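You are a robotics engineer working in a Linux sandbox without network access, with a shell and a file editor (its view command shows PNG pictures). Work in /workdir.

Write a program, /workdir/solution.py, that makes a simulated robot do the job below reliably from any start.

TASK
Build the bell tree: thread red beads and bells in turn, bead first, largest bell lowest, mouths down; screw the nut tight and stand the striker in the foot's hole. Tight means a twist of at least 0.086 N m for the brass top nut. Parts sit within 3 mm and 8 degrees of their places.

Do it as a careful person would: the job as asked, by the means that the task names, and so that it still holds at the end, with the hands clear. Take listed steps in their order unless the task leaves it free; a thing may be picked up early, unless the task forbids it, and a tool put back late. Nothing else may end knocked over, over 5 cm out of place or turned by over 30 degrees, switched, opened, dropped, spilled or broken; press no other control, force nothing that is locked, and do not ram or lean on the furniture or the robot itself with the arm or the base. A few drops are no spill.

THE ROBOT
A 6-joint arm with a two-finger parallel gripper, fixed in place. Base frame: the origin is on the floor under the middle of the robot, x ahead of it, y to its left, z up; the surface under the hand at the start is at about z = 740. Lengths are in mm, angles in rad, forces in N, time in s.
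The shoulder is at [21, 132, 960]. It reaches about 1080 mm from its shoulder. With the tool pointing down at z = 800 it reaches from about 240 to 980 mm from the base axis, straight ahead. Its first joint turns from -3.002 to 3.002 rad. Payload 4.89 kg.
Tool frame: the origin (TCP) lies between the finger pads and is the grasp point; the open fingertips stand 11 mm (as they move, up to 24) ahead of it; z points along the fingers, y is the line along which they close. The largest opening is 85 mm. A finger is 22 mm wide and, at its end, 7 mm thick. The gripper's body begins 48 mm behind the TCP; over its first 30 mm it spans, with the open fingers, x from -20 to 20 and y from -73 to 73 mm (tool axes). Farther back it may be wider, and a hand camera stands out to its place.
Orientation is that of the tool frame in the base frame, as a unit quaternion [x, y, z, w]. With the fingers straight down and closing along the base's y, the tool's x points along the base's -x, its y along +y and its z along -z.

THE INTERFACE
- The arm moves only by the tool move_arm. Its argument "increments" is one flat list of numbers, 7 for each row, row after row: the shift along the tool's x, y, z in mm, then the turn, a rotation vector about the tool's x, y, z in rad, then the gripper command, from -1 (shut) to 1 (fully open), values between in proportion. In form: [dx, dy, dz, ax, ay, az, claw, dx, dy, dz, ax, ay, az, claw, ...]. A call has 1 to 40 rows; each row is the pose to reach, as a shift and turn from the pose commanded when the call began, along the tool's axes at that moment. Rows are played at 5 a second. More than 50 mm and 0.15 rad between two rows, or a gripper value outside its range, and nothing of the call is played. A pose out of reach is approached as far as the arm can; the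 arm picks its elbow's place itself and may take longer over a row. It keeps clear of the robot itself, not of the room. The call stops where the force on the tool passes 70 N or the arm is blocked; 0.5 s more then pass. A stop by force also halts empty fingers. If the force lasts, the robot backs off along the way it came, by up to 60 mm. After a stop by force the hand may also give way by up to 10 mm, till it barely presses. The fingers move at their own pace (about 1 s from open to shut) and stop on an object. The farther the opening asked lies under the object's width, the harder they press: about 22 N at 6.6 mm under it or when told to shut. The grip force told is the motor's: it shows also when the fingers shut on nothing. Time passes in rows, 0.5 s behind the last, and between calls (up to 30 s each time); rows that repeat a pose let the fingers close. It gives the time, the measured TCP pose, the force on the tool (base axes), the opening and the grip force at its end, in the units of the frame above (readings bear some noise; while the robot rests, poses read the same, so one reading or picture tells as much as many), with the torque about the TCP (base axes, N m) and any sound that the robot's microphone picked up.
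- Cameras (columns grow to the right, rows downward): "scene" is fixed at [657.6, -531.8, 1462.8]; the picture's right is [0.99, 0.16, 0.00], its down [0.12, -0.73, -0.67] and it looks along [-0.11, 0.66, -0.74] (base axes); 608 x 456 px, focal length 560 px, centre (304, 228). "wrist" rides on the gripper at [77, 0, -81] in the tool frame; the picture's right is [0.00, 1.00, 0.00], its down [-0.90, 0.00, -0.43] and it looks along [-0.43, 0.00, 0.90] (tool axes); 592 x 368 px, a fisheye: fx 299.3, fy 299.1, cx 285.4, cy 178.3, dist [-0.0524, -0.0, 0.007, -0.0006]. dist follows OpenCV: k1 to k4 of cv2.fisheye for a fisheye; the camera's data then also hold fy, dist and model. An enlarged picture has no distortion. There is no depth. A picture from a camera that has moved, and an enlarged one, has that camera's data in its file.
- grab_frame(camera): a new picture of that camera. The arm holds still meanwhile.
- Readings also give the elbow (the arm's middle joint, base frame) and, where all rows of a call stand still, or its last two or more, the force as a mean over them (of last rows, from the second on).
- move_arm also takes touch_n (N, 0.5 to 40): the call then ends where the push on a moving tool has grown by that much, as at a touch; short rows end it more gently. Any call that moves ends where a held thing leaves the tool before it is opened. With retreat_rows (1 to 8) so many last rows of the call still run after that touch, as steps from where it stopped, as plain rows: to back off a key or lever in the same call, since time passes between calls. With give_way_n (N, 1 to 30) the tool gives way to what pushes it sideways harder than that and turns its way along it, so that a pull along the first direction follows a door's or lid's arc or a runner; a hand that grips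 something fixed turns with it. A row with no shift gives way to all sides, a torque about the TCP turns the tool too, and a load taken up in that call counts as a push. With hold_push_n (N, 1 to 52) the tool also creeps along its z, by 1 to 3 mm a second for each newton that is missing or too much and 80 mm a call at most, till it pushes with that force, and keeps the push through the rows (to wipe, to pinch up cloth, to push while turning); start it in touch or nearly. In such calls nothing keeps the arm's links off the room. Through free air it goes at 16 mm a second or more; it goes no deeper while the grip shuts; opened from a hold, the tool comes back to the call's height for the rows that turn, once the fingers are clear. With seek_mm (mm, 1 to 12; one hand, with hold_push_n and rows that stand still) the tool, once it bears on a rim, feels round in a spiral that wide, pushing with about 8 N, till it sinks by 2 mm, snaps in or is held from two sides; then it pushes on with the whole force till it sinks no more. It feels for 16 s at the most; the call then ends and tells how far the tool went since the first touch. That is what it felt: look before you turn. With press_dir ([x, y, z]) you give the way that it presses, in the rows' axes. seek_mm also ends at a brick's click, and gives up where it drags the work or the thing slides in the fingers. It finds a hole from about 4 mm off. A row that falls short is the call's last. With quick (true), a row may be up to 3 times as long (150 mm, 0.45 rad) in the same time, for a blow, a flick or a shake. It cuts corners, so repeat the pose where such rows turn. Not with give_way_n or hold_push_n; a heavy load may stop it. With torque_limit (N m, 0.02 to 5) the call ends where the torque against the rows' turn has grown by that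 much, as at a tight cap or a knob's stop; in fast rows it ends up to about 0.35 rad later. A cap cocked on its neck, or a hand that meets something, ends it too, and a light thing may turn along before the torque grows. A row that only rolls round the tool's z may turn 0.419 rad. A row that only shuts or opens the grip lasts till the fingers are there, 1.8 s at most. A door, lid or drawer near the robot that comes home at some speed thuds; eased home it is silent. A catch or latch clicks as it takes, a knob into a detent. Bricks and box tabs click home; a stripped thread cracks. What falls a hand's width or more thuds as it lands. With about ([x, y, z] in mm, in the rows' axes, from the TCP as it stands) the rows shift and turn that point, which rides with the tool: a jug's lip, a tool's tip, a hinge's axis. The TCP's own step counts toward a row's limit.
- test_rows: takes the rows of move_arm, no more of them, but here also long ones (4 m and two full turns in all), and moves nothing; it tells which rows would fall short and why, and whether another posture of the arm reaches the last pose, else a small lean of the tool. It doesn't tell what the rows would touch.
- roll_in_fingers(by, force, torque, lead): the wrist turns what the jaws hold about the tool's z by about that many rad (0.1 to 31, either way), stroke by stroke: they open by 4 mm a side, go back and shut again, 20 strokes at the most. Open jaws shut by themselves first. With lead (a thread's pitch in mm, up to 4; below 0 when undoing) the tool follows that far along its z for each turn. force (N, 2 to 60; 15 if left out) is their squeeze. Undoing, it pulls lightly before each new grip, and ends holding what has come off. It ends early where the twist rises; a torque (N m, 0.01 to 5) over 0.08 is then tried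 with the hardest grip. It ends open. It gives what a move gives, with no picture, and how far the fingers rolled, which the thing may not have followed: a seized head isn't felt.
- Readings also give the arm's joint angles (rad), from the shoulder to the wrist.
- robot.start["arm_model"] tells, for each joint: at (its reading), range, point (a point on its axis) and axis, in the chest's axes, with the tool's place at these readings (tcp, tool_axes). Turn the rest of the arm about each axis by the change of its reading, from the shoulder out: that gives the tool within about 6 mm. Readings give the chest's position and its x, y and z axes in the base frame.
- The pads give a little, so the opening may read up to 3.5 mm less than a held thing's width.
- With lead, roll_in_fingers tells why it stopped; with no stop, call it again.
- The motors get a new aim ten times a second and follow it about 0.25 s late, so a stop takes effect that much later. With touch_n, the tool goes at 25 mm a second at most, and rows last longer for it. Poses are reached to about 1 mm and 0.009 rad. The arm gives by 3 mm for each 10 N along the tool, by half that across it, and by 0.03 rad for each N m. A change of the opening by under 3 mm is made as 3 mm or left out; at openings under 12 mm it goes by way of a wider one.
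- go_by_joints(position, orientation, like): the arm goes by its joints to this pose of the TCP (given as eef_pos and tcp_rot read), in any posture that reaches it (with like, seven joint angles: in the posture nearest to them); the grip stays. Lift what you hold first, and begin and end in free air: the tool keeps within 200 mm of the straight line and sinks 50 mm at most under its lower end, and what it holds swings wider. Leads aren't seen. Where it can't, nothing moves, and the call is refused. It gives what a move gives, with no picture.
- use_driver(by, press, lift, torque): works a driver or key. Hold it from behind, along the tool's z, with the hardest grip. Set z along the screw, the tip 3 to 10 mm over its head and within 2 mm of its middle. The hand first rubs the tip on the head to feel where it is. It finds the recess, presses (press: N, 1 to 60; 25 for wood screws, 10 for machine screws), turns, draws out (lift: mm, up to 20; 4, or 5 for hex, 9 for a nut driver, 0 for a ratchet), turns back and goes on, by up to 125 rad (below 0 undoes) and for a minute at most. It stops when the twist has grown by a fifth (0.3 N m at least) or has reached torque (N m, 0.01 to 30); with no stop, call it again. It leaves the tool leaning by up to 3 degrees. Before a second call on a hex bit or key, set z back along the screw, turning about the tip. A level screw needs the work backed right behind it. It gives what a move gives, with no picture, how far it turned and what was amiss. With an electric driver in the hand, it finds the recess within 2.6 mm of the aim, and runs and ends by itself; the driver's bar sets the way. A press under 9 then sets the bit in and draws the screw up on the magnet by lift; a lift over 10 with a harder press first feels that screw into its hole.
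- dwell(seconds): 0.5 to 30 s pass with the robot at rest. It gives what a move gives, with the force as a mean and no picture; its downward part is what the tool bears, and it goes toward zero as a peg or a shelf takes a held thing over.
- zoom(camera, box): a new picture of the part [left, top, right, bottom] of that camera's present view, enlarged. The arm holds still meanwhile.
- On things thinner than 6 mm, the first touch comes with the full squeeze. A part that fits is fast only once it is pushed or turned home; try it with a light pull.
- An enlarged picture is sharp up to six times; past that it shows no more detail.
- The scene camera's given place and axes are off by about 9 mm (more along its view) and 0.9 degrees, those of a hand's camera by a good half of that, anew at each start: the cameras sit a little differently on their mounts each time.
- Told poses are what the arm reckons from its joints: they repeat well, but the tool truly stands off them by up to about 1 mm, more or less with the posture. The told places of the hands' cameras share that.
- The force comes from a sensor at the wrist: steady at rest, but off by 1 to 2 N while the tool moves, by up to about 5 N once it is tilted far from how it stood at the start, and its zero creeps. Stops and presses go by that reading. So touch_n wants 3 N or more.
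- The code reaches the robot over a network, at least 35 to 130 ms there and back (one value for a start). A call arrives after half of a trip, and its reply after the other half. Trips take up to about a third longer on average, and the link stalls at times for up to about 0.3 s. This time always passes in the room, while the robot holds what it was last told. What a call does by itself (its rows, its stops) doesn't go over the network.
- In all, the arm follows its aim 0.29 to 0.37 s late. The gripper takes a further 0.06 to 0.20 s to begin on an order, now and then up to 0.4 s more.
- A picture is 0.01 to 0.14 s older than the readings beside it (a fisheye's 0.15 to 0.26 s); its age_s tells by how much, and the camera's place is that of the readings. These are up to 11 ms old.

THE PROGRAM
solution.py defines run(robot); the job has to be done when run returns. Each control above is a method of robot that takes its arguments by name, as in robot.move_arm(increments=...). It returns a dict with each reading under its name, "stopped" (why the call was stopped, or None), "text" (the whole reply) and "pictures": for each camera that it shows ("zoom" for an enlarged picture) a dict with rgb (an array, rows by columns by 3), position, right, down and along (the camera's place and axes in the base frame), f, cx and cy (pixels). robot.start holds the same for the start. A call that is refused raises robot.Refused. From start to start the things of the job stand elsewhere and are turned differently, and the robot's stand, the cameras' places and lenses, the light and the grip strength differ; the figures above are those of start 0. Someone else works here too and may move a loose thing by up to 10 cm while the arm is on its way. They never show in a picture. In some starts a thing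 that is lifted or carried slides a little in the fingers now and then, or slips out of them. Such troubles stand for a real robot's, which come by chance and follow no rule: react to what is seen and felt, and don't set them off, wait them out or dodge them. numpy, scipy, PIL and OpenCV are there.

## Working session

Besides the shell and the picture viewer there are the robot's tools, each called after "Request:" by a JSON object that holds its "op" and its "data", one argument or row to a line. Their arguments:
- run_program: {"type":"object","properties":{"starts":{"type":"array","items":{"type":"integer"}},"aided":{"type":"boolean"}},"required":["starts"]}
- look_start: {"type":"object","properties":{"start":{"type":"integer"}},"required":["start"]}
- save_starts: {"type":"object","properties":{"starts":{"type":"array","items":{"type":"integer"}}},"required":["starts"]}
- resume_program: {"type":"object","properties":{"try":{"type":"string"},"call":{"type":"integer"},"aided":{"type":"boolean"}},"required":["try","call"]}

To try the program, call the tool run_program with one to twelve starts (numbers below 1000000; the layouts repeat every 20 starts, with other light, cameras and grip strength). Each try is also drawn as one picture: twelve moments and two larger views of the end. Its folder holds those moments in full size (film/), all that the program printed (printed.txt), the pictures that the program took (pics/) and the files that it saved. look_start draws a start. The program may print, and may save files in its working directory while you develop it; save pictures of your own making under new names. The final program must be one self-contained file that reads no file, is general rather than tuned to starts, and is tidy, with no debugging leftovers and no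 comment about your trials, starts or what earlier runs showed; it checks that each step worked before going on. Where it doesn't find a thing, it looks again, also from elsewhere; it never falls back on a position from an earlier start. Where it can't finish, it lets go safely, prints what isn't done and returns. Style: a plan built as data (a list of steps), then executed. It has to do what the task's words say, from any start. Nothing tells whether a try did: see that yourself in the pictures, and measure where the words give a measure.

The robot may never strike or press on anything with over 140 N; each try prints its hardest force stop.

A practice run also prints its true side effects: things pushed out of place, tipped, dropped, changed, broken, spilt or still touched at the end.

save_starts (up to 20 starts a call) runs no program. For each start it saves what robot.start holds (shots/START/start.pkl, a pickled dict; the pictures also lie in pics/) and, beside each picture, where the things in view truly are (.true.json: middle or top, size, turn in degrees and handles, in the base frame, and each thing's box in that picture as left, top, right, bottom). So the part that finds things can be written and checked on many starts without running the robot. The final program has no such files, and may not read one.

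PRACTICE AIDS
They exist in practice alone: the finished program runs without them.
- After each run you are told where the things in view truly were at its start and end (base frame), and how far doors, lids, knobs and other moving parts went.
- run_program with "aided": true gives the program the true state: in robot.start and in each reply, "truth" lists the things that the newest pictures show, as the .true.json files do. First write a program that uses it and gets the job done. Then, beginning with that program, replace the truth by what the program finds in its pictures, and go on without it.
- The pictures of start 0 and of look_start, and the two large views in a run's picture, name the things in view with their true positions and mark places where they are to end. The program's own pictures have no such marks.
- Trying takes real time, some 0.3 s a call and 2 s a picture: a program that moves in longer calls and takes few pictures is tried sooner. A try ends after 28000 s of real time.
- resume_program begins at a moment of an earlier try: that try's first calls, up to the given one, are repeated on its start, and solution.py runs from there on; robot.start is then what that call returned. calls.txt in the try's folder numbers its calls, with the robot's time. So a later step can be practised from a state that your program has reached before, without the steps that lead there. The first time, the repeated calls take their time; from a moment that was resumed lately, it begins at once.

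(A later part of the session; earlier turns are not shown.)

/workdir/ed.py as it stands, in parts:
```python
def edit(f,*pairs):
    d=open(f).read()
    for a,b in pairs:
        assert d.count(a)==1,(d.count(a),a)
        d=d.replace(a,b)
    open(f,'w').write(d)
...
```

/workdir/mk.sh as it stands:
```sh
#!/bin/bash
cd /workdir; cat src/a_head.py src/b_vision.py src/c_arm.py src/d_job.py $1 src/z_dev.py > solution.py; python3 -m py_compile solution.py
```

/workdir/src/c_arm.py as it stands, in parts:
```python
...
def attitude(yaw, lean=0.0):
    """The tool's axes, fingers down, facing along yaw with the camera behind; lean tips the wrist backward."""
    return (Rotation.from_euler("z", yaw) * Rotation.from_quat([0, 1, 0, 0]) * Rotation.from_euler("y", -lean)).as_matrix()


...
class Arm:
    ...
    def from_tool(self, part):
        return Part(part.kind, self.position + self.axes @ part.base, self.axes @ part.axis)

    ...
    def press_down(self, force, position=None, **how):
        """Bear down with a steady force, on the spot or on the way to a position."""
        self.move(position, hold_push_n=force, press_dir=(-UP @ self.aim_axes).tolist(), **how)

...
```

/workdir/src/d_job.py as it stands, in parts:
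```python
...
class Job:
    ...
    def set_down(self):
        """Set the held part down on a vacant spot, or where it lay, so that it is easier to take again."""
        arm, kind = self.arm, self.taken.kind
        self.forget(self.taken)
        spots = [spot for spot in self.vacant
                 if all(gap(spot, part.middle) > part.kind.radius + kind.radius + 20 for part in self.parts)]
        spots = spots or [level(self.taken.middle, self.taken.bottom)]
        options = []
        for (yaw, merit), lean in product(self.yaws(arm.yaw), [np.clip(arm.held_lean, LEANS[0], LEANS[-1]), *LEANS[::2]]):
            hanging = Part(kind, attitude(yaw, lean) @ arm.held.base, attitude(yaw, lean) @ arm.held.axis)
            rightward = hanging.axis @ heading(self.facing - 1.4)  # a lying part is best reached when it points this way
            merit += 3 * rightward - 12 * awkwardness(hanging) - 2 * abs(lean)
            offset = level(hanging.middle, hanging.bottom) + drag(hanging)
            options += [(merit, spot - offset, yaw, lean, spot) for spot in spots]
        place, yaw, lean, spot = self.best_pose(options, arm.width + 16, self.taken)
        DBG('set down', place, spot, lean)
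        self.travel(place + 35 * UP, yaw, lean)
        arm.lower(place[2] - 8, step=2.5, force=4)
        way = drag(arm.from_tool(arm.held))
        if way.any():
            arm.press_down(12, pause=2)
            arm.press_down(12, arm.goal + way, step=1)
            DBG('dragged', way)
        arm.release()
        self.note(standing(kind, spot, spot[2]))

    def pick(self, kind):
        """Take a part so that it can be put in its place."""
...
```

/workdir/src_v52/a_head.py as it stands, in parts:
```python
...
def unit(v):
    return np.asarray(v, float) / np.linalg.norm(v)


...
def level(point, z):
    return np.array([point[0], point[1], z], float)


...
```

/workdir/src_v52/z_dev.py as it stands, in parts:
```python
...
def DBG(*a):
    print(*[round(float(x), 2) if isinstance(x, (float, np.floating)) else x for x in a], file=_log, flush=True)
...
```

```bash
cd /workdir && cat src/b_vision.py; cat src/y_flip.py src/z_dev.py
```

```text
# ---------------------------------------------------------------- pictures

COLOURS = {"red": (-25, 12, 0.36), "wood": (10, 31, 0.2), "brass": (30, 62, 0.42)}  # hue from, to; least saturation


def white_balance(rgb):
    """Channel gains that turn the picture's bright, nearly grey surfaces grey."""
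    pixels = cv2.GaussianBlur(rgb, (0, 0), 1.5)[::2, ::2].reshape(-1, 3) + 1.0
    pixels = pixels[(pixels.max(1) < 245) & (pixels.mean(1) >= np.median(pixels.mean(1)))]
    tints = np.log(pixels[:, [0, 2]] / pixels[:, [1]])
    tints = tints[(tints.sum(1) > -0.33) & (np.abs(tints).max(1) < 0.4)]
    if len(tints) < 100:
        return np.ones(3)
    tint = np.median(tints, 0)
    for reach in (0.15, 0.1, 0.1):
        near = tints[np.linalg.norm(tints - tint, axis=1) < reach]
        tint = np.median(near, 0) if len(near) else tint
    return np.exp([-tint[0], 0, -tint[1]])


class View:
    """A picture with its camera. The mount error is a shift and a turn along the camera's axes."""

    def __init__(self, picture, gains=(1, 1, 1), mount_error=np.zeros(6)):
        self.picture, self.gains = picture, gains
        axes = np.column_stack([picture["right"], picture["down"], picture["along"]])
        self.origin = picture["position"] + axes @ mount_error[:3]
        self.axes = axes @ Rotation.from_rotvec(mount_error[3:]).as_matrix()
        self.focal = picture["f"]
        self.centre = np.array([picture["cx"], picture["cy"]])
        self.size = np.array(picture["rgb"].shape[1::-1])

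    @cached_property
    def hsv(self):
        smooth = cv2.GaussianBlur(self.picture["rgb"].astype(np.float32), (0, 0), 0.8)
        return cv2.cvtColor(smooth * np.float32(self.gains) / 255, cv2.COLOR_RGB2HSV)

    def pixel(self, points):
        local = (np.asarray(points, float) - self.origin) @ self.axes
        if self.picture.get("model") == "fisheye":
            off = np.linalg.norm(local[..., :2], axis=-1, keepdims=True) + 1e-9
            angle = np.arctan2(off, local[..., 2:])
            bent = angle * np.polyval([*self.picture["dist"][::-1], 1], angle ** 2)
            return self.centre + self.focal * local[..., :2] * bent / off
        return self.centre + self.focal * local[..., :2] / np.maximum(local[..., 2:], 1e-6)

    def point(self, pixels, z):
        """Where the rays of pixels in an undistorted picture meet the height z."""
        slope = (np.asarray(pixels, float) - self.centre) / self.focal
        ray = np.concatenate([slope, np.ones_like(slope[..., :1])], -1) @ self.axes.T
        return self.origin + ray * (z - self.origin[2]) / np.minimum(ray[..., 2:], -1e-6)

    def scale(self, point):
        """Pixels per mm at a point."""
        return self.focal / max((point - self.origin) @ self.axes[:, 2], 1.0)

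    def shows(self, points):
        pixels = self.pixel(points)
        return bool(np.all((pixels > 0) & (pixels < self.size - 1)))

    def sample(self, image, points):
        """The image's values at a two-dimensional array of points."""
        return cv2.remap(image, self.pixel(points).astype(np.float32), None, cv2.INTER_LINEAR)

    def mask(self, colour):
        low, high, saturation = COLOURS[colour]
        hue = (self.hsv[..., 0] + 180) % 360 - 180
        return ((hue > low) & (hue < high) & (self.hsv[..., 1] > saturation) & (self.hsv[..., 2] > 0.05)).astype(np.uint8)


class Outline:
    """How far a blob reaches in each direction of its picture, leaving out sides that are cut off."""

    def __init__(self, view, blob, cut):
        self.view = view
        contours = cv2.findContours(blob.astype(np.uint8), cv2.RETR_EXTERNAL, cv2.CHAIN_APPROX_NONE)[0]
        edge = max(contours, key=len)[:, 0]
        self.middle = cv2.minEnclosingCircle(edge)[0]
        reach = edge @ DIRECTIONS.T
        at_cut = cut[edge[:, 1], edge[:, 0]] | np.any((edge < 2) | (edge > view.size - 3), axis=1)
        free = ~at_cut[reach.argmax(0)]
        self.directions, self.reach = DIRECTIONS[free], reach.max(0)[free] + 0.5

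    def facing(self, direction, cosine, least):
        """Keep the side that faces a direction of the picture. None if fewer than least directions are left."""
        keep = self.directions @ direction > cosine
        self.directions, self.reach = self.directions[keep], self.reach[keep]
        return self if keep.sum() >= least else None

    def errors(self, part):
        """By how many mm the part would reach beyond the blob."""
        reach = (self.view.pixel(part.surface()) @ self.directions.T).max(0)
        return (reach - self.reach) / self.view.scale(part.middle)


def disc(radius):
    return cv2.getStructuringElement(cv2.MORPH_ELLIPSE, (2 * max(int(radius), 1) + 1,) * 2)


def grown(mask, radius):
    return cv2.dilate(mask.astype(np.uint8), disc(radius)) > 0


def filled(mask, scale):
    """The mask without specks, and with its bores and highlights filled in."""
    mask = cv2.morphologyEx(mask, cv2.MORPH_OPEN, disc(0.3 * scale))
    mask = cv2.morphologyEx(mask, cv2.MORPH_CLOSE, disc(0.8 * scale))
    contours = cv2.findContours(mask, cv2.RETR_EXTERNAL, cv2.CHAIN_APPROX_SIMPLE)[0]
    return cv2.drawContours(np.zeros_like(mask), contours, -1, 1, cv2.FILLED)


def with_glints(view, mask):
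    """The mask with the white glints that bite into its blobs."""
    hulls = np.zeros_like(mask)
    for contour in cv2.findContours(mask, cv2.RETR_EXTERNAL, cv2.CHAIN_APPROX_SIMPLE)[0]:
        cv2.fillConvexPoly(hulls, cv2.convexHull(contour), 1)
    return mask | (hulls & (view.hsv[..., 2] > max(0.88 * view.hsv[..., 2].max(), 0.75)))


def outlines(view, colour, scale, least_radius=5.5):
    """The outlines of the round blobs of a colour; blobs that run together are split."""
    mask = filled(view.mask(colour), scale)
    mask = filled(with_glints(view, mask), scale) if colour == "brass" else mask
    labels = cv2.connectedComponents(mask)[1]
    depth = cv2.distanceTransform(mask, cv2.DIST_L2, 5)
    rows, columns = np.indices(mask.shape)
    cores = []
    while depth.max() > least_radius * scale and len(cores) < 40:
        row, column = np.unravel_index(depth.argmax(), depth.shape)
        beyond = np.hypot(rows - row, columns - column) - depth[row, column]
        cores.append((labels[row, column], beyond, depth[row, column]))
        depth[(beyond < 0.6 * depth + 1) & (labels == labels[row, column])] = 0
    found = []
    for label, beyond, radius in cores:
        whole = labels == label
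        blob = whole.copy() if colour == "wood" else whole & (beyond < 1.1 * radius)
        for other_label, other, _ in cores:
            if other_label == label and other is not beyond:
                blob &= beyond < other
        found.append(Outline(view, blob, grown(whole & ~blob, 2)))
    return [outline for outline in found if len(outline.reach) >= 20]


def blob_at(mask, view, part):
    """The blob of the mask that covers the part's place best, or None."""
    labels = cv2.connectedComponents(mask)[1]
    place = cv2.fillConvexPoly(np.zeros_like(mask), cv2.convexHull(view.pixel(part.surface()).astype(np.int32)), 1)
    covered = labels[(place > 0) & (labels > 0)]
    return labels == np.bincount(covered).argmax() if len(covered) > 0.15 * place.sum() else None


def offsets(view, point, direction):
    """How many mm each pixel lies from a point: across a direction, and along it. Also that direction in the picture."""
    along = unit(view.pixel(point + direction) - view.pixel(point))
    offset = (np.dstack(np.indices(view.size[::-1])[::-1]) - view.pixel(point)) / view.scale(point)
    return np.abs(offset @ [along[1], -along[0]]), offset @ along, along


def held_outline(view, part):
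    """The near and far edges of a part between the fingers, whose pads take on its colour; or None."""
    scale = view.scale(part.middle)
    lane = offsets(view, part.middle, view.axes[:, 1])[0] < 0.62 * part.kind.radius
    blob = blob_at(filled(view.mask(part.kind.colour) * lane, scale), view, part)
    if blob is None:
        return None
    outline = Outline(view, blob, grown(~lane, 0.1 * part.kind.radius * scale))
    return outline if len(outline.reach) >= 6 else None


def top_outline(view, part):
    """The upper edge of a part that stands on the stand, without the rod; or None."""
    scale = view.scale(part.middle)
    across, along, upward = offsets(view, part.middle, UP)
    lane = (across < part.kind.radius + 6) & (along < part.kind.radius + part.kind.height)
    mask = filled(view.mask(part.kind.colour) * lane, scale)
    if part.kind.colour == "brass":
        mask = cv2.morphologyEx(mask, cv2.MORPH_OPEN, disc((ROD_RADIUS + 1) * scale))
    blob = blob_at(mask, view, part)
    return None if blob is None else Outline(view, blob, grown(~lane, 2)).facing(upward, 0.7, least=5)


def end_outline(view, colour, end, outward):
    """The outline of the free end of a thin shaft, or None."""
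    labels = cv2.connectedComponents(filled(view.mask(colour), view.scale(end)))[1]
    across, along, ahead = offsets(view, end, outward)
    lane = (across < 10) & (np.abs(along) < 14)
    shaft = labels[lane & (along < -8) & (labels > 0)]
    if not len(shaft):
        return None
    whole = labels == np.bincount(shaft).argmax()
    blob = whole & lane & (along > along[whole & lane].max() - 6)
    return Outline(view, blob, grown(whole & ~lane, 2)).facing(ahead, -0.01, least=20)


def fit(guess, seen, shifts=np.eye(3), turns=()):
    """Shift the part along the given directions, and turn it about the given axes, onto its outlines."""
    shifts, turns = np.reshape(shifts, (-1, 3)), np.reshape(turns, (-1, 3))

    def posed(x):
        axis = Rotation.from_rotvec(x[len(shifts):] @ turns / 10).apply(guess.axis)
        return Part(guess.kind, guess.middle + x[:len(shifts)] @ shifts - axis * guess.kind.height / 2, axis)

    def errors(x):
        part = posed(x)
        return np.concatenate([outline.errors(part) for outline in seen])

    x = least_squares(errors, np.zeros(len(shifts) + len(turns)), method="lm", max_nfev=60).x
    result = least_squares(errors, x, loss="cauchy", f_scale=0.4, max_nfev=20)
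    part = posed(result.x)
    part.seen, part.misfit = tuple(seen), float(np.abs(result.fun).mean())
    return part


def fit_any_pose(kind, middle, seen):
    """The pose, however tumbled, in which a part fits these outlines best; the worst of them is left out."""
    fits = []
    for tilt, count in ((0, 1), (0.6, 5), (1.57, 6), (2.6, 4)):
        for axis in circle(np.cos(tilt) * UP, np.sin(tilt), count):
            across = np.linalg.svd([axis])[2][1:]
            fits.append((fit(Part(kind, middle - axis * kind.height / 2, axis), seen, turns=across), across))
    best, across = min(fits, key=lambda pair: pair[0].misfit)
    return fit(best, sorted(seen, key=lambda outline: np.abs(outline.errors(best)).mean())[:-1], turns=across)


def find_rod(view, foot_z, around, reach):
    """The place, ahead of the robot and in its reach, where a thin upright brass line stands on speckled stone; or None."""
    steps = np.arange(-reach, reach, 2.5)
    places = np.dstack([*np.meshgrid(around[0] + steps, around[1] + steps), np.full((len(steps),) * 2, foot_z)])
    brass = cv2.GaussianBlur(view.mask("brass").astype(np.float32), (0, 0), 0.8)
    aside = np.cross(places - view.origin, UP)
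    aside *= 11 / (np.linalg.norm(aside, axis=2, keepdims=True) + 1e-6)
    score = 0
    heights = np.linspace(3, ROD_LENGTH - 3, 24)
    for height in heights:
        line = places + height * UP
        flanks = (view.sample(brass, line + aside) + view.sample(brass, line - aside)) / 2
        score = score + (view.sample(brass, line) - flanks) / len(heights)
    grey = cv2.cvtColor(view.picture["rgb"], cv2.COLOR_RGB2GRAY).astype(np.float32) + 5
    speckle = cv2.blur(np.abs(grey / cv2.GaussianBlur(grey, (0, 0), 2) - 1), (3, 3))
    speckled = (view.sample(speckle, places) > 0.04).astype(np.float32)
    kernel = disc(FOOT_RADIUS / 2.5).astype(np.float32)
    score *= cv2.filter2D(speckled, -1, kernel / kernel.sum())
    score *= (places[..., 0] > 100) & (np.abs(np.hypot(places[..., 0], places[..., 1]) - 650) < 330)
    best = np.unravel_index(score.argmax(), score.shape)
    return places[best] if score[best] > 0.15 else None


def speckles(view, foot, reach, resolution=2.5):
    """Places and descriptors of the speckles in the plane of the foot's top."""
    steps = np.arange(-reach - 10, reach + 10, 1 / resolution)
    x, y = np.meshgrid(steps, steps)
    grey = cv2.cvtColor(view.picture["rgb"], cv2.COLOR_RGB2GRAY)
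    plan = cv2.normalize(view.sample(grey, foot + np.dstack([x, y, 0 * x])), None, 0, 255, cv2.NORM_MINMAX)
    points, descriptors = cv2.SIFT_create(1500).detectAndCompute(plan, (np.hypot(x, y) < reach).astype(np.uint8))
    places = [[*((np.array(point.pt) - 0.25) / resolution + steps[0]), 0] for point in points]
    return foot + np.reshape(places, (-1, 3)), descriptors


def match_speckles(first, second):
    """The places of the speckles that both sets have in common, or None."""
    if min(len(first[0]), len(second[0])) < 30:
        return None
    pairs = [(a.queryIdx, a.trainIdx) for a, b in cv2.BFMatcher().knnMatch(first[1], second[1], k=2)
             if a.distance < 0.8 * b.distance]
    if len(pairs) < 30:
        return None
    a, b = first[0][[i for i, _ in pairs]], second[0][[j for _, j in pairs]]
    agree = cv2.estimateAffine2D(a[:, :2].copy(), b[:, :2].copy(), ransacReprojThreshold=0.6)[1][:, 0] > 0
    return (a[agree], b[agree]) if agree.sum() >= 30 else None


def calibrate(pictures, gains, foot):
    """The hand camera's mount error and the foot's height, from several pictures of the stand.

    Also gives the largest disagreement between the pictures in mm; None if the stand isn't seen.
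    """
    views = [View(picture, gains) for picture in pictures]
    marks = [speckles(view, foot, FOOT_RADIUS - 5) for view in views]
    matches = [match_speckles(marks[0], other) for other in marks[1:]]
    if any(match is None for match in matches):
        return None
    pixels = [(views[0].pixel(a[::len(a) // 30]), view.pixel(b[::len(b) // 30]))
              for view, (a, b) in zip(views[1:], matches)]

    def errors(x):
        fixed = [View(picture, gains, x[:6]) for picture in pictures]
        apart = [(fixed[0].point(a, x[6]) - view.point(b, x[6]))[:, :2] for view, (a, b) in zip(fixed[1:], pixels)]
        shifts = np.array([np.zeros(2)] + [d.mean(0) for d in apart])
        scatter = np.concatenate([d - d.mean(0) for d in apart])
        return np.concatenate([(shifts - shifts.mean(0)).ravel(), 0.4 * scatter.ravel(), x[:3] / 50])

    x = least_squares(errors, [0, 0, 0, 0, 0, 0, foot[2]], x_scale=[1, 1, 1, 0.01, 0.01, 0.01, 1]).x
    return x[:6], x[6], float(np.abs(errors(x)[:2 * len(views)]).max())



# ---- development: turn bells over on purpose, with the program's own set-down, then have them threaded
_awk = awkwardness
def _flip(job, kind):
    global awkwardness
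    awkwardness = lambda part: np.pi - np.arccos(np.clip(part.axis[2], -1, 1))
    try:
        part = job.locate(kind)
        options = [(m, grasp_place(part, yaw, lean), yaw, lean) for yaw, m in job.yaws(job.facing) for lean in (0.9,)]
        place, yaw, lean = job.best_pose(options, kind.grip_width + 20, part)
        job.travel(place + 50 * UP, yaw, lean, kind.grip_width + 20)
        job.grasp(part)
        job.set_down()
        DBG('INJECT', kind.name)
    finally:
        awkwardness = _awk
def run(robot):
    job = Job(robot); rng = np.random.default_rng(int(robot.start['pictures']['scene']['rgb'].sum()))
    job.measure_stand()
    for i in rng.permutation(6)[:2]:
        kind = BELLS[i]; DBG('=====', kind.name)
        try: _flip(job, kind)
        except Trouble as t:
            DBG('staging failed', t); job.recover(False)
        job.stack = []
        def action():
            job.pick(kind); DBG('RIGHTED'); job.arm.go(job.arm.goal + 30 * UP); job.set_down(); job.parts = [p for p in job.parts]
        if not carry_out(job, Step(kind.name, action), 1): print('FAILED', kind.name); DBG('FAILED')
    print('done')


# ---- development wrapper (not part of the final program)
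import pickle as _pickle
np.set_printoptions(precision=2, suppress=True, linewidth=250)
_log = open('dbg.txt', 'w')
_calls = []
def DBG(*a):
    print(*[round(float(x), 2) if isinstance(x, (float, np.floating)) else x for x in a], file=_log, flush=True)
class _Spy:
    def __init__(s, robot):
        s._r = robot; s.start = robot.start; s.Refused = robot.Refused; s.n = 0; s.last = robot.start; s.known = []
        _calls.append(('start', {}, s._slim(robot.start)))
    def _slim(s, r):
        r = dict(r)
        r['pictures'] = {k: dict(p, rgb=cv2.imencode('.jpg', p['rgb'][..., ::-1], [cv2.IMWRITE_JPEG_QUALITY, 97, cv2.IMWRITE_JPEG_SAMPLING_FACTOR, cv2.IMWRITE_JPEG_SAMPLING_FACTOR_444])[1]) for k, p in r.get('pictures', {}).items()}
        return r
    def __getattr__(s, name):
        def call(**kw):
            r = getattr(s._r, name)(**kw); s.n += 1
            _calls.append((name, kw, s._slim(r)))
            if 'eef_pos' in r:
                extra = [x for x in r['text'].split('\n') if x.startswith(('heard', 'stopped', 'the tool went', 'fingers rolled', 'strokes'))]
                DBG(f'      #{s.n}', name[:5], r['t'], r['eef_pos'], 'F', r['contact_force'], 'Mz', r['moment'][2], 'w', r['width'], r['finger_force'], {k: v for k, v in kw.items() if k != 'increments'} or '', '!!' if extra else '', *extra)
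            else:
                DBG(f'      #{s.n}', name)
            if 'eef_pos' in r: s.last = r
            for t in r.get('truth', []):
                c = np.array(t['centre']); pos = np.array(s.last['eef_pos']); ax = Rotation.from_quat(s.last['tcp_rot']).as_matrix()
                if s.last['finger_force'] > 10 and s.last['width'] > 5 and np.linalg.norm(c - pos) < (70 if 'striker' in t['name'] else 32) and 'stand' not in t['name'] and 'board' not in t['name']:
                    DBG('    TRUE held', t['name'], (c - pos) @ ax + [0, 0, 48 if 'striker' in t['name'] else 9 if 'nut' in t['name'] else 10], 'tilt', t['tilt'])
                elif not any(n == t['name'] and np.linalg.norm(c - p) < 2.5 for n, p in s.known):
                    if any(n == t['name'] for n, p in s.known) and s.n > 30: DBG('    TRUE new', t['name'], c, 'tilt', t['tilt'])
                    s.known.append((t['name'], c))
            return r
        return call
_run = run
def run(robot):
    try:
        _run(_Spy(robot))
    finally:
        _pickle.dump(_calls, open('calls.pkl', 'wb'))
```

```bash
cd /workdir && ls runs | tail -5 && ls runs/029_start86 | head -20 && grep -n -A14 "set down" runs/029_start86/dbg.txt | cut -c1-210 | sed -n 15,60p
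```

```text
028_start86
028_start89
029_start84
029_start85
029_start86
calls.pkl
calls.txt
dbg.txt
film
film.png
pics
printed.txt
solution.py
93-    TRUE new smallest chime bell [734. 211. 770.] tilt 128
--
133:set down [731.43 227.2  778.7 ] [726.94 211.26 757.38] -0.9
134-      #97 move_ 155.1 [736.0, 213.3, 946.6] F [1.0, -0.5, 0.6] Mz 0.13 w 31.1 20.0  
135-    TRUE held smallest chime bell [11.    0.22 25.17] tilt 128
136-      #98 move_ 156.9 [736.2, 213.2, 946.6] F [0.4, 0.3, -0.4] Mz 0.02 w 31.1 19.6  
137-    TRUE held smallest chime bell [11.25  0.1  25.58] tilt 100
138-      #99 move_ 158.2 [732.0, 226.9, 946.5] F [0.3, 0.0, -0.1] Mz 0.01 w 31.1 19.1  
139-    TRUE held smallest chime bell [11.33 -0.01 25.48] tilt 100
140-      #100 move_ 160.6 [731.4, 227.1, 947.0] F [-0.4, 2.5, -1.4] Mz 0.1 w 31.1 19.5  
141-    TRUE held smallest chime bell [11.02  0.36 25.37] tilt 48
142-      #101 move_ 166.8 [731.7, 227.4, 813.6] F [-0.5, 2.6, -0.9] Mz 0.13 w 31.1 19.6 {'touch_n': 10} 
143-    TRUE held smallest chime bell [10.62 -0.39 25.82] tilt 48
144-      #102 move_ 170.6 [732.0, 227.6, 781.2] F [-0.4, 2.6, -0.3] Mz 0.13 w 31.1 20.0 {'touch_n': 4} !! stopped in row 16: the force on the tool changed by as much as was asked; the commanded pose now lies o
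145-    TRUE held smallest chime bell [11.12 -0.17 25.77] tilt 48
146-      #103 move_ 172.0 [732.1, 227.7, 781.0] F [-3.0, 1.2, 14.6] Mz 0.03 w 31.1 19.7 {'hold_push_n': 12, 'press_dir': [-0.7833269096274835, -5.551115123125783e-17, 0.6216099682706644]} 
147-    TRUE held smallest chime bell [11.23 -0.07 25.83] tilt 48
--
191:set down [723.17 221.08 784.72] [726.94 211.26 757.38] 0.7
192-      #133 move_ 218.4 [728.8, 172.2, 946.2] F [1.8, -0.8, 1.3] Mz 0.19 w 31.7 20.3  
193-    TRUE held smallest chime bell [-8.45  0.44 27.42] tilt 180
194-      #134 move_ 221.2 [729.0, 171.5, 946.9] F [0.4, 0.5, -0.4] Mz 0.02 w 31.7 19.6  
195-    TRUE held smallest chime bell [-9.57  0.54 27.88] tilt 111
196-      #135 move_ 222.1 [729.2, 171.4, 983.9] F [0.2, 0.5, -0.7] Mz 0.02 w 31.7 19.7  
197-    TRUE held smallest chime bell [-9.28  0.47 27.92] tilt 111
198-      #136 move_ 223.7 [726.3, 192.7, 984.4] F [0.3, 0.0, -0.7] Mz 0.03 w 31.7 19.7  
199-    TRUE held smallest chime bell [-9.43  0.31 28.41] tilt 111
200-      #137 move_ 224.8 [723.4, 221.5, 946.3] F [0.1, 0.4, -0.2] Mz 0.01 w 31.7 19.5  
201-    TRUE held smallest chime bell [-9.2   0.36 28.31] tilt 111
202-      #138 move_ 226.8 [723.2, 221.5, 946.8] F [-0.5, 1.5, -1.4] Mz -0.03 w 31.7 19.6  
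203-    TRUE held smallest chime bell [-8.66  0.33 27.44] tilt 71
204-      #139 move_ 232.8 [723.2, 221.1, 819.6] F [-0.2, 1.7, -1.1] Mz -0.04 w 31.7 19.5 {'touch_n': 10} 
205-    TRUE held smallest chime bell [-8.59  0.15 28.41] tilt 71
--
253:set down [730.07 222.35 782.95] [726.94 211.26 757.38] -0.9
254-      #171 move_ 284.2 [728.7, 184.7, 946.4] F [0.5, -0.3, -0.6] Mz 0.1 w 31.7 19.9  
255-    TRUE held smallest chime bell [ 7.43 -0.11 31.86] tilt 180
256-      #172 move_ 286.6 [728.6, 185.0, 946.3] F [0.0, 0.4, -0.5] Mz 0.02 w 31.7 19.8  
257-    TRUE held smallest chime bell [ 6.68  0.22 31.3 ] tilt 128
258-      #173 move_ 287.5 [728.4, 184.7, 984.3] F [-0.1, 0.2, -0.9] Mz 0.01 w 31.7 19.7  
259-    TRUE held smallest chime bell [ 6.62 -0.5  31.3 ] tilt 128
260-      #174 move_ 290.3 [729.5, 191.5, 984.1] F [-0.1, 0.1, -0.4] Mz 0.03 w 31.7 20.3  
261-    TRUE held smallest chime bell [ 7.68 -0.61 31.08] tilt 130
262-      #175 move_ 291.4 [730.0, 222.5, 946.5] F [-0.1, 0.1, -0.1] Mz 0.04 w 31.7 20.0  
263-    TRUE held smallest chime bell [ 7.82 -0.13 31.48] tilt 130
264-      #176 move_ 293.8 [729.9, 222.6, 946.9] F [-0.9, 2.2, -1.4] Mz 0.15 w 31.7 19.9  
```

```bash
cd /workdir && grep -n -A16 "set down" runs/029_start85/dbg.txt | cut -c1-230 | sed -n 18,110p
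```

```text
--
142:set down [303.82 757.27 785.94] [308.68 753.69 757.78] -0.7
143-      #102 move_ 165.2 [316.5, 727.5, 946.7] F [2.3, 3.4, 0.2] Mz 0.33 w 31.7 44.1  
144-    TRUE held smallest chime bell [ 7.93  0.03 30.08] tilt 180
145-      #103 move_ 167.5 [316.4, 727.7, 946.5] F [-0.3, 0.5, -0.4] Mz 0.0 w 31.7 43.7  
146-    TRUE held smallest chime bell [ 7.74  0.31 30.55] tilt 128
147-      #104 move_ 168.5 [316.5, 728.3, 984.0] F [0.4, 0.8, -1.0] Mz -0.01 w 31.7 43.7  
148-    TRUE held smallest chime bell [ 8.59 -0.42 31.03] tilt 128
149-      #105 move_ 170.4 [312.6, 737.7, 984.4] F [0.6, 0.2, -0.6] Mz 0.0 w 31.7 43.7  
150-    TRUE held smallest chime bell [ 7.86  0.   30.43] tilt 128
151-      #106 move_ 171.6 [303.8, 757.8, 946.8] F [0.8, -0.1, -0.8] Mz 0.01 w 31.7 43.9  
152-    TRUE held smallest chime bell [ 7.76  0.2  30.83] tilt 128
153-      #107 move_ 173.7 [303.8, 757.7, 947.1] F [1.2, -0.8, -1.0] Mz 0.04 w 31.7 44.0  
154-    TRUE held smallest chime bell [ 7.58  0.47 30.82] tilt 89
155-      #108 move_ 179.7 [304.0, 757.8, 820.9] F [2.0, -1.1, -0.8] Mz 0.03 w 31.7 43.7 {'touch_n': 10} 
156-    TRUE held smallest chime bell [ 8.27  0.04 31.11] tilt 89
157-      #109 move_ 183.7 [303.5, 757.6, 784.9] F [1.6, -0.7, 0.9] Mz 0.04 w 31.7 43.8 {'touch_n': 4} !! stopped in row 17: the force on the tool changed by as much as was asked; the commanded pose now lies on the row's line, as 
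158-    TRUE held smallest chime bell [ 7.87  0.17 30.78] tilt 89
--
204:set down [303.84 757.25 786.17] [308.68 753.69 757.78] -0.7
205-      #140 move_ 231.8 [324.5, 733.0, 946.9] F [2.8, 2.2, 0.2] Mz 0.13 w 31.7 43.8  
206-    TRUE held smallest chime bell [ 6.93  0.28 31.57] tilt 180
207-      #141 move_ 234.2 [324.3, 732.8, 946.7] F [1.2, -0.3, -0.1] Mz 0.0 w 31.7 43.3  
208-    TRUE held smallest chime bell [ 7.26 -0.2  31.69] tilt 129
209-      #142 move_ 235.1 [324.5, 733.2, 984.7] F [0.5, -0.6, -0.5] Mz -0.02 w 31.7 44.2  
210-    TRUE held smallest chime bell [ 7.69 -0.29 31.69] tilt 129
211-      #143 move_ 238.7 [316.2, 742.5, 985.0] F [1.2, -0.5, -0.4] Mz -0.01 w 31.7 43.3  
212-    TRUE held smallest chime bell [ 7.38  0.14 31.99] tilt 129
213-      #144 move_ 239.8 [303.7, 757.3, 946.8] F [0.9, -0.4, 0.2] Mz 0.01 w 31.7 43.4  
214-    TRUE held smallest chime bell [ 7.66 -0.27 31.79] tilt 129
215-      #145 move_ 241.8 [303.4, 757.7, 947.1] F [1.4, -1.3, -0.6] Mz 0.05 w 31.7 43.8  
216-    TRUE held smallest chime bell [ 7.16  0.23 31.8 ] tilt 89
217-      #146 move_ 247.7 [304.4, 757.0, 820.8] F [2.0, -0.7, -0.3] Mz 0.01 w 31.7 43.4 {'touch_n': 10} 
218-    TRUE held smallest chime bell [ 7.51  0.51 31.68] tilt 89
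219-      #147 move_ 251.7 [304.2, 757.8, 786.1] F [1.2, -1.2, 0.1] Mz 0.11 w 31.7 44.1 {'touch_n': 4} !! stopped in row 17: the force on the tool changed by as much as was asked; the commanded pose now lies on the row's line, as 
220-    TRUE held smallest chime bell [ 7.33  0.2  31.94] tilt 89
--
265:set down [308.63 753.61 783.1 ] [308.68 753.69 757.78] 0.0
266-      #172 move_ 286.1 [295.5, 764.6, 877.2] F [0.2, 0.0, -0.8] Mz 0.0 w 30.8 43.4  
267-    TRUE held smallest chime bell [ 0.83  0.13 25.2 ] tilt 0
268-      #173 move_ 287.1 [308.5, 753.8, 876.4] F [0.0, 0.6, -0.3] Mz 0.0 w 30.8 43.4  
269-    TRUE held smallest chime bell [ 0.44 -0.84 24.4 ] tilt 0
270-      #174 move_ 288.2 [308.7, 754.1, 818.8] F [0.0, -1.2, -0.1] Mz -0.01 w 30.8 43.7  
271-    TRUE held smallest chime bell [-0.02 -0.28 25.8 ] tilt 0
272-      #175 move_ 292.3 [308.6, 753.9, 783.2] F [0.0, -0.4, 0.5] Mz 0.01 w 30.8 43.5 {'touch_n': 4} !! stopped in row 17: the force on the tool changed by as much as was asked; the commanded pose now lies on the row's line, as 
273-    TRUE held smallest chime bell [ 0.6  -0.79 25.2 ] tilt 0
274-      #176 move_ 293.7 [308.6, 753.8, 783.0] F [0.5, -1.1, -0.2] Mz 0.01 w 47.2 0.1  
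275-===== largest bell
276-  pose (np.float64(0.0), np.float64(0.0), np.float64(6.0), np.float64(22.0))
277-      #177 move_ 295.3 [308.3, 753.2, 876.6] F [0.2, -0.4, 0.6] Mz -0.01 w 47.2 0.0  
278-      #178 move_ 296.6 [243.2, 815.3, 894.3] F [1.1, -0.3, 0.1] Mz 0.0 w 83.2 0.0  
279-      #179 dwell 297.7 [243.3, 815.2, 894.5] F [0.9, -0.4, 0.2] Mz 0.0 w 83.2 0.1 {'seconds': 0.5} 
280-      #180 zoom
281-survey [243.04 815.36 757.78] [('largest bell', [243.0, 815.0, 758.0], 0.09)]
--
304:set down [251.56 798.48 791.32] [242.91 815.23 757.78] -1.1
305-      #194 move_ 321.8 [234.7, 802.4, 946.6] F [2.0, 2.3, -0.2] Mz 0.06 w 54.4 40.4  
306-    TRUE held largest chime bell [ 0.32 -0.58 31.35] tilt 1
307-      #195 move_ 324.3 [234.7, 802.3, 947.0] F [0.8, -0.5, -0.8] Mz 0.0 w 54.0 40.4  
308-    TRUE held largest chime bell [ 0.08 -0.47 32.  ] tilt 51
309-      #196 move_ 328.6 [251.6, 798.8, 946.3] F [0.3, -0.6, -0.3] Mz 0.01 w 54.0 39.9  
310-    TRUE held largest chime bell [-0.04  0.56 31.3 ] tilt 51
311-      #197 move_ 331.4 [251.5, 798.1, 946.8] F [2.1, 3.2, 0.1] Mz 0.43 w 54.0 40.9  
312-    TRUE held largest chime bell [-0.14  0.15 31.3 ] tilt 114
313-      #198 move_ 337.1 [251.3, 798.8, 825.7] F [2.3, 3.2, 0.2] Mz 0.46 w 54.0 40.2 {'touch_n': 10} 
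314-    TRUE held largest chime bell [-0.    0.48 31.41] tilt 114
315-      #199 move_ 341.1 [252.2, 798.5, 792.5] F [2.4, 2.7, 0.8] Mz 0.37 w 54.0 39.8 {'touch_n': 4} !! stopped in row 17: the force on the tool changed by as much as was asked; the commanded pose now lies on the row's line, as f
316-    TRUE held largest chime bell [ 0.31  0.69 31.52] tilt 115
317-      #200 move_ 343.3 [252.2, 798.6, 792.5] F [2.1, 2.8, 0.4] Mz 0.4 w 70.7 0.0  
318-    TRUE new largest chime bell [250. 797. 768.] tilt 180
319-INJECT largest bell
320-  pose (np.float64(0.0), np.float64(0.0), np.float64(6.0), np.float64(22.0))
--
358:set down [249.23 813.02 796.39] [242.91 815.23 757.78] -0.7
359-      #228 move_ 387.4 [241.0, 793.1, 946.6] F [2.6, 1.5, -0.6] Mz 0.07 w 57.2 42.6  
360-    TRUE held largest chime bell [ 7.66  0.26 28.7 ] tilt 180
361-      #229 move_ 389.8 [241.2, 793.2, 946.8] F [0.7, -0.3, -0.8] Mz 0.01 w 57.2 42.5  
362-    TRUE held largest chime bell [ 7.51  0.12 28.79] tilt 129
363-      #230 move_ 391.5 [243.8, 798.3, 946.5] F [0.9, -0.9, 0.2] Mz 0.0 w 0.0 0.9  !! heard: thud stopped in row 6: the held thing left the tool; the commanded pose is now the measured one
364-    TRUE new largest chime bell [257. 829. 768.] tilt 180
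365-grip doubtful 0.0 0.9
366-      #231 dwell 392.6 [243.8, 798.3, 946.4] F [0.9, -1.2, 0.1] Mz 0.0 w 0.0 35.4 {'seconds': 0.5} 
367-TROUBLE the largest bell slipped out of the fingers
368-      #232 grab_frame
369-      #233 grab_frame
370-      #234 move_ 394.2 [243.8, 798.3, 946.4] F [0.9, -0.8, 0.2] Mz 0.0 w 16.0 0.0  
371-      #235 move_ 395.1 [243.7, 798.3, 946.4] F [0.9, -1.0, 0.2] Mz 0.0 w 16.0 0.1  
372-      #236 move_ 396.9 [243.5, 798.2, 1025.2] F [0.1, -0.8, -0.7] Mz 0.0 w 85.1 0.0  
373-      #237 dwell 398.0 [243.5, 798.2, 1025.2] F [0.2, -0.8, -0.8] Mz 0.0 w 85.1 0.0 {'seconds': 0.5} 
374-      #238 zoom
```

```bash
cd /workdir && grep -n -B12 -A6 "^dragged" runs/029_start86/dbg.txt | cut -c1-200 | grep -v "^--" | head -90; grep -n -E "set down|setting upright|TRUE new|examined" runs/029_start86/dbg.txt | cut -c1-200
```

```text
138-      #99 move_ 158.2 [732.0, 226.9, 946.5] F [0.3, 0.0, -0.1] Mz 0.01 w 31.1 19.1  
139-    TRUE held smallest chime bell [11.33 -0.01 25.48] tilt 100
140-      #100 move_ 160.6 [731.4, 227.1, 947.0] F [-0.4, 2.5, -1.4] Mz 0.1 w 31.1 19.5  
141-    TRUE held smallest chime bell [11.02  0.36 25.37] tilt 48
142-      #101 move_ 166.8 [731.7, 227.4, 813.6] F [-0.5, 2.6, -0.9] Mz 0.13 w 31.1 19.6 {'touch_n': 10} 
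143-    TRUE held smallest chime bell [10.62 -0.39 25.82] tilt 48
144-      #102 move_ 170.6 [732.0, 227.6, 781.2] F [-0.4, 2.6, -0.3] Mz 0.13 w 31.1 20.0 {'touch_n': 4} !! stopped in row 16: the force on the tool changed by as much as was asked; the commanded pose 
145-    TRUE held smallest chime bell [11.12 -0.17 25.77] tilt 48
146-      #103 move_ 172.0 [732.1, 227.7, 781.0] F [-3.0, 1.2, 14.6] Mz 0.03 w 31.1 19.7 {'hold_push_n': 12, 'press_dir': [-0.7833269096274835, -5.551115123125783e-17, 0.6216099682706644]} 
147-    TRUE held smallest chime bell [11.23 -0.07 25.83] tilt 48
148-      #104 move_ 173.3 [732.1, 227.8, 781.0] F [-6.6, -3.3, 13.3] Mz 0.08 w 31.1 19.9 {'hold_push_n': 12, 'press_dir': [-0.7848319540381641, -0.0001820389563366165, 0.619708617644176]} 
149-    TRUE held smallest chime bell [11.25 -0.09 25.94] tilt 48
150:dragged [ 0.79  2.82 -0.  ]
151-      #105 move_ 175.5 [733.5, 228.7, 779.9] F [-1.1, -2.9, 7.7] Mz 0.15 w 46.8 0.1  
152-    TRUE new smallest chime bell [719. 181. 768.] tilt 180
153-  pose (np.float64(0.0), np.float64(0.0), np.float64(6.0), np.float64(22.0))
154-      #106 move_ 177.5 [731.9, 229.2, 941.7] F [-0.4, 2.5, -1.5] Mz 0.08 w 47.2 0.0  
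155-      #107 move_ 179.8 [732.1, 228.4, 946.0] F [0.5, 0.6, -0.1] Mz 0.02 w 47.2 0.1  
156-      #108 move_ 182.8 [727.2, 211.3, 897.3] F [0.4, 0.6, 0.2] Mz 0.03 w 56.0 0.1  
200-      #137 move_ 224.8 [723.4, 221.5, 946.3] F [0.1, 0.4, -0.2] Mz 0.01 w 31.7 19.5  
201-    TRUE held smallest chime bell [-9.2   0.36 28.31] tilt 111
202-      #138 move_ 226.8 [723.2, 221.5, 946.8] F [-0.5, 1.5, -1.4] Mz -0.03 w 31.7 19.6  
203-    TRUE held smallest chime bell [-8.66  0.33 27.44] tilt 71
204-      #139 move_ 232.8 [723.2, 221.1, 819.6] F [-0.2, 1.7, -1.1] Mz -0.04 w 31.7 19.5 {'touch_n': 10} 
205-    TRUE held smallest chime bell [-8.59  0.15 28.41] tilt 71
206-      #140 move_ 236.8 [723.5, 221.1, 784.5] F [-0.2, 2.6, -0.1] Mz -0.03 w 31.7 19.6 {'touch_n': 4} !! stopped in row 17: the force on the tool changed by as much as was asked; the commanded pose
207-    TRUE held smallest chime bell [-8.86  0.77 28.49] tilt 71
208-      #141 move_ 238.2 [723.4, 222.4, 782.9] F [-1.8, 4.1, 10.2] Mz -0.02 w 31.7 20.0 {'hold_push_n': 12, 'press_dir': [0.6442176872376911, 0.0, 0.7648421872844885]} 
209-    TRUE held smallest chime bell [-9.05  0.18 26.68] tilt 65
210-      #142 move_ 240.8 [721.6, 227.1, 782.8] F [-0.6, -5.3, 12.7] Mz -0.01 w 31.7 19.7 {'hold_push_n': 12, 'press_dir': [0.6451477342084987, -0.0018910779144111212, 0.7640555116416358]} 
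211-    TRUE held smallest chime bell [-8.74  0.11 26.43] tilt 64
212:dragged [-3.06  7.87 -0.  ]
213-      #143 move_ 242.9 [721.7, 227.9, 780.8] F [0.3, -2.8, 7.8] Mz 0.03 w 48.1 0.1  
214-    TRUE new smallest chime bell [741. 186. 768.] tilt 180
215-  pose (np.float64(0.0), np.float64(0.0), np.float64(6.0), np.float64(22.0))
216-      #144 move_ 244.9 [720.8, 228.0, 940.3] F [-0.4, 1.5, -1.8] Mz -0.05 w 48.1 0.2  
217-      #145 move_ 247.0 [721.4, 226.9, 945.8] F [0.0, 0.2, -0.4] Mz 0.01 w 48.1 0.0  
218-      #146 move_ 249.9 [726.5, 211.4, 896.3] F [-0.1, 0.3, 0.5] Mz 0.04 w 56.9 0.0  
262-      #175 move_ 291.4 [730.0, 222.5, 946.5] F [-0.1, 0.1, -0.1] Mz 0.04 w 31.7 20.0  
263-    TRUE held smallest chime bell [ 7.82 -0.13 31.48] tilt 130
264-      #176 move_ 293.8 [729.9, 222.6, 946.9] F [-0.9, 2.2, -1.4] Mz 0.15 w 31.7 19.9  
265-    TRUE held smallest chime bell [ 6.92 -0.72 31.5 ] tilt 79
266-      #177 move_ 299.8 [730.1, 222.5, 817.7] F [-0.6, 2.1, -1.4] Mz 0.11 w 31.7 19.6 {'touch_n': 10} 
267-    TRUE held smallest chime bell [ 7.02 -0.52 31.35] tilt 79
268-      #178 move_ 303.8 [730.0, 222.5, 782.9] F [-0.3, 2.8, 0.0] Mz 0.13 w 31.7 19.6 {'touch_n': 4} !! stopped in row 17: the force on the tool changed by as much as was asked; the commanded pose n
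269-    TRUE held smallest chime bell [ 7.63 -0.62 30.84] tilt 78
270-      #179 move_ 305.2 [731.0, 223.7, 781.2] F [0.1, 5.1, 10.0] Mz 0.15 w 31.1 19.9 {'hold_push_n': 12, 'press_dir': [-0.7833269096274835, -5.551115123125783e-17, 0.6216099682706644]} 
271-    TRUE held smallest chime bell [ 8.44 -0.35 29.21] tilt 71
272-      #180 move_ 308.1 [733.0, 229.0, 780.7] F [-5.4, -5.4, 14.8] Mz 0.12 w 31.1 19.8 {'hold_push_n': 12, 'press_dir': [-0.7872809386088078, 0.00358018616968081, 0.6165840623712433]} 
273-    TRUE held smallest chime bell [ 8.81 -0.47 29.21] tilt 70
274:dragged [ 2.75  9.97 -0.  ]
275-      #181 move_ 310.3 [733.5, 229.9, 779.6] F [-2.1, -4.2, 9.9] Mz 0.18 w 46.8 0.0  
276-    TRUE new smallest chime bell [722. 184. 768.] tilt 180
277-  pose (np.float64(0.0), np.float64(0.0), np.float64(6.0), np.float64(22.0))
278-      #182 move_ 312.2 [732.8, 229.2, 940.8] F [-0.6, 2.5, -1.8] Mz 0.11 w 47.2 0.1  
279-      #183 move_ 314.8 [732.8, 228.8, 946.1] F [0.1, 0.0, -0.5] Mz 0.02 w 47.2 0.0  
280-      #184 move_ 317.8 [726.5, 211.5, 896.7] F [0.0, 0.8, 0.3] Mz 0.03 w 56.0 0.1  
324-      #213 move_ 359.6 [723.5, 221.3, 946.4] F [-0.2, 0.0, -0.2] Mz 0.03 w 31.1 20.1  
325-    TRUE held smallest chime bell [-8.94  0.24 28.43] tilt 111
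326-      #214 move_ 361.5 [723.1, 222.1, 946.8] F [-0.7, 1.5, -1.8] Mz 0.01 w 31.1 20.0  
327-    TRUE held smallest chime bell [-9.08  0.34 27.84] tilt 71
328-      #215 move_ 367.5 [722.9, 221.7, 820.0] F [-0.7, 2.0, -1.2] Mz 0.0 w 31.1 19.8 {'touch_n': 10} 
329-    TRUE held smallest chime bell [-9.48  0.31 28.38] tilt 71
330-      #216 move_ 371.7 [723.1, 221.6, 783.9] F [-0.7, 2.1, -0.6] Mz 0.01 w 31.1 20.2 {'touch_n': 4} !! stopped in row 18: the force on the tool changed by as much as was asked; the commanded pose 
331-    TRUE held smallest chime bell [-9.42  0.16 28.2 ] tilt 70
332-      #217 move_ 373.3 [723.0, 222.6, 782.8] F [-4.4, 0.2, 14.5] Mz -0.04 w 31.1 20.0 {'hold_push_n': 12, 'press_dir': [0.6442176872376911, 0.0, 0.7648421872844885]} 
333-    TRUE held smallest chime bell [-9.26  0.64 26.87] tilt 65
334-      #218 move_ 375.8 [722.1, 227.6, 782.9] F [1.5, -5.1, 11.3] Mz 0.06 w 31.1 20.1 {'hold_push_n': 12, 'press_dir': [0.6502709595792769, 0.0009288898765017484, 0.7597017943189576]} 
335-    TRUE held smallest chime bell [-9.14  0.54 26.94] tilt 64
336:dragged [-2.98  7.75 -0.  ]
337-      #219 move_ 378.0 [721.6, 228.2, 781.1] F [3.0, -1.9, 6.9] Mz 0.0 w 47.5 0.1  
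338-    TRUE new smallest chime bell [738. 185. 768.] tilt 180
339-  pose (np.float64(0.0), np.float64(0.0), np.float64(6.0), np.float64(22.0))
340-      #220 move_ 380.0 [720.2, 227.8, 940.1] F [-0.8, 1.8, -1.9] Mz -0.01 w 47.2 0.0  
341-      #221 move_ 381.9 [722.1, 228.2, 946.5] F [0.0, 0.5, -0.6] Mz 0.01 w 47.2 0.0  
342-      #222 move_ 384.9 [727.2, 211.8, 897.5] F [0.2, 0.5, -0.4] Mz 0.02 w 56.0 0.0  
386-      #251 move_ 425.8 [730.4, 222.2, 946.4] F [-0.2, 0.1, -0.1] Mz 0.03 w 31.1 20.3  
387-    TRUE held smallest chime bell [ 7.3  -0.64 30.4 ] tilt 128
388-      #252 move_ 428.1 [729.9, 222.0, 946.5] F [-1.0, 2.3, -1.5] Mz 0.15 w 31.1 19.9  
389-    TRUE held smallest chime bell [ 7.79 -0.61 30.13] tilt 77
390-      #253 move_ 434.1 [730.1, 222.2, 817.6] F [-0.8, 1.9, -1.3] Mz 0.13 w 31.1 20.4 {'touch_n': 10} 
391-    TRUE held smallest chime bell [ 7.86 -0.47 30.38] tilt 77
392-      #254 move_ 438.1 [730.2, 222.3, 782.4] F [-0.8, 2.7, -0.3] Mz 0.2 w 31.1 20.1 {'touch_n': 4} !! stopped in row 17: the force on the tool changed by as much as was asked; the commanded pose n
393-    TRUE held smallest chime bell [ 8.1  -0.41 30.36] tilt 77
394-      #255 move_ 439.4 [730.8, 223.7, 781.1] F [-3.0, 4.7, 11.1] Mz 0.17 w 31.1 19.9 {'hold_push_n': 12, 'press_dir': [-0.7833269096274835, -5.551115123125783e-17, 0.6216099682706644]} 
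395-    TRUE held smallest chime bell [ 8.62 -0.65 29.03] tilt 71
396-      #256 move_ 442.4 [733.6, 230.1, 781.1] F [-5.4, -4.0, 14.2] Mz 0.24 w 31.1 19.5 {'hold_push_n': 12, 'press_dir': [-0.7825103656238223, 0.0037433224586350122, 0.6226263046388605]} 
397-    TRUE held smallest chime bell [ 8.7  -0.9  29.36] tilt 69
398:dragged [ 2.75  9.86 -0.  ]
399-      #257 move_ 444.6 [733.6, 230.0, 779.7] F [-2.1, -2.7, 10.0] Mz 0.26 w 46.8 0.1  
79:set down [738.66 192.86 780.24] [726.94 211.26 757.38] -1.1
93:    TRUE new smallest chime bell [734. 211. 770.] tilt 128
119:examined smallest bell 4 (array([736.33, 212.94, 769.28]), array([ 0.06, -0.79, -0.61]), np.float64(757.6145507371082), 0.14684350264096568)
131:setting upright -1.73 [0.99 0.   0.16]
133:set down [731.43 227.2  778.7 ] [726.94 211.26 757.38] -0.9
152:    TRUE new smallest chime bell [719. 181. 768.] tilt 180
177:examined smallest bell 4 (array([719.37, 181.73, 768.62]), array([ 0.02, -0.01, -1.  ]), np.float64(758.5111511043377), 0.1521223868472645)
189:setting upright 1.93 [-0.94  0.    0.35]
191:set down [723.17 221.08 784.72] [726.94 211.26 757.38] 0.7
214:    TRUE new smallest chime bell [741. 186. 768.] tilt 180
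239:examined smallest bell 4 (array([740.78, 187.35, 768.65]), array([ 0.01,  0.01, -1.  ]), np.float64(758.5609181743633), 0.12972895877603657)
251:setting upright -2.25 [0.78 0.   0.63]
253:set down [730.07 222.35 782.95] [726.94 211.26 757.38] -0.9
276:    TRUE new smallest chime bell [722. 184. 768.] tilt 180
301:examined smallest bell 4 (array([722.23, 185.48, 768.5 ]), array([ 0.02, -0.02, -1.  ]), np.float64(758.3545389116026), 0.13517143153586736)
313:setting upright 1.92 [-0.94  0.    0.34]
315:set down [722.96 221.63 784.78] [726.94 211.26 757.38] 0.7
338:    TRUE new smallest chime bell [738. 185. 768.] tilt 180
363:examined smallest bell 4 (array([737.85, 186.03, 768.38]), array([ 0.01, -0.02, -1.  ]), np.float64(758.2719088574056), 0.18666960053257917)
375:setting upright -2.24 [ 0.79 -0.    0.62]
377:set down [729.99 222.08 782.7 ] [726.94 211.26 757.38] -0.9
400:    TRUE new smallest chime bell [720. 186. 768.] tilt 180
437:set down [656.85 194.28 786.89] [639.36 203.92 757.38] -1.1
451:    TRUE new broad chime bell [656. 195. 768.] tilt 180
477:examined broad bell 4 (array([725.14, 180.93, 780.35]), array([0.81, 0.1 , 0.58]), np.float64(754.8511918286097), 5.346912974300925)
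490:examined broad bell 4 (array([655.58, 196.13, 768.5 ]), array([ 0.02,  0.  , -1.  ]), np.float64(758.3973343147484), 0.1476089728057587)
502:setting upright -2.26 [ 0.77 -0.    0.64]
504:set down [640.69 208.63 789.96] [639.36 203.92 757.38] -0.9
523:    TRUE new broad chime bell [643. 215. 768.] tilt 0
551:set down [639.5  203.94 780.4 ] [639.36 203.92 757.38] 0.0
```

```bash
cd /workdir && cat ed.py && cat > e19.py <<'EOF'
from ed import *
edit('src/d_job.py', '''        if way.any():
            arm.press_down(12, pause=2)
            arm.press_down(12, arm.goal + way, step=1)
            DBG('dragged', way)
''', '''        if way.any():
            arm.press_down(12, pause=2)
            arm.press_down(12, arm.goal + way, step=1)
            # Straightening the hand lifts the fingertips' corners off the board, so that the bell can sink further.
            rim = arm.from_tool(arm.held).base + 8 * unit(way)
            arm.press_down(12, level(rim - attitude(arm.yaw) @ arm.held.base, arm.goal[2]), lean=0.0, step=1, pause=2)
            DBG('dragged', way)
''')
EOF
python3 e19.py && sed -i 's/for i in rng.permutation(6)\[:2\]:/for i in (5, int(rng.integers(0, 5))):/; s/Step(kind.name, action), 1)/Step(kind.name, action), 2)/' src/y_flip.py && ./mk.sh src/y_flip.py
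```

```text
def edit(f,*pairs):
    d=open(f).read()
    for a,b in pairs:
        assert d.count(a)==1,(d.count(a),a)
        d=d.replace(a,b)
    open(f,'w').write(d)
def between(f,a,b):
    d=open(f).read(); i=d.index(a); return d[i:d.index(b,i)]Traceback (most recent call last):
  File "/workdir/e19.py", line 2, in <module>
    edit('src/d_job.py', '''        if way.any():
    ~~~~^^^^^^^^^^^^^^^^^^^^^^^^^^^^^^^^^^^^^^^^^
                arm.press_down(12, pause=2)
                ^^^^^^^^^^^^^^^^^^^^^^^^^^^
    ...<8 lines>...
                DBG('dragged', way)
                ^^^^^^^^^^^^^^^^^^^
    ''')
    ^^^^
  File "/workdir/ed.py", line 3, in edit
    for a,b in pairs:
        ^^^
ValueError: too many values to unpack (expected 2)
```

```bash
cd /workdir && sed -i "s|edit('src/d_job.py', '''|edit('src/d_job.py', ('''|; \$ s|''')|'''))|" e19.py && python3 e19.py && sed -i 's/for i in rng.permutation(6)\[:2\]:/for i in (5, int(rng.integers(0, 5))):/; s/Step(kind.name, action), 1)/Step(kind.name, action), 2)/' src/y_flip.py && ./mk.sh src/y_flip.py && grep -n -A8 "if way.any" solution.py
```

```text
1145:        if way.any():
1146-            arm.press_down(12, pause=2)
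1147-            arm.press_down(12, arm.goal + way, step=1)
1148-            # Straightening the hand lifts the fingertips' corners off the board, so that the bell can sink further.
1149-            rim = arm.from_tool(arm.held).base + 8 * unit(way)
1150-            arm.press_down(12, level(rim - attitude(arm.yaw) @ arm.held.base, arm.goal[2]), lean=0.0, step=1, pause=2)
1151-            DBG('dragged', way)
1152-        arm.release()
1153-        self.note(standing(kind, spot, spot[2]))
```

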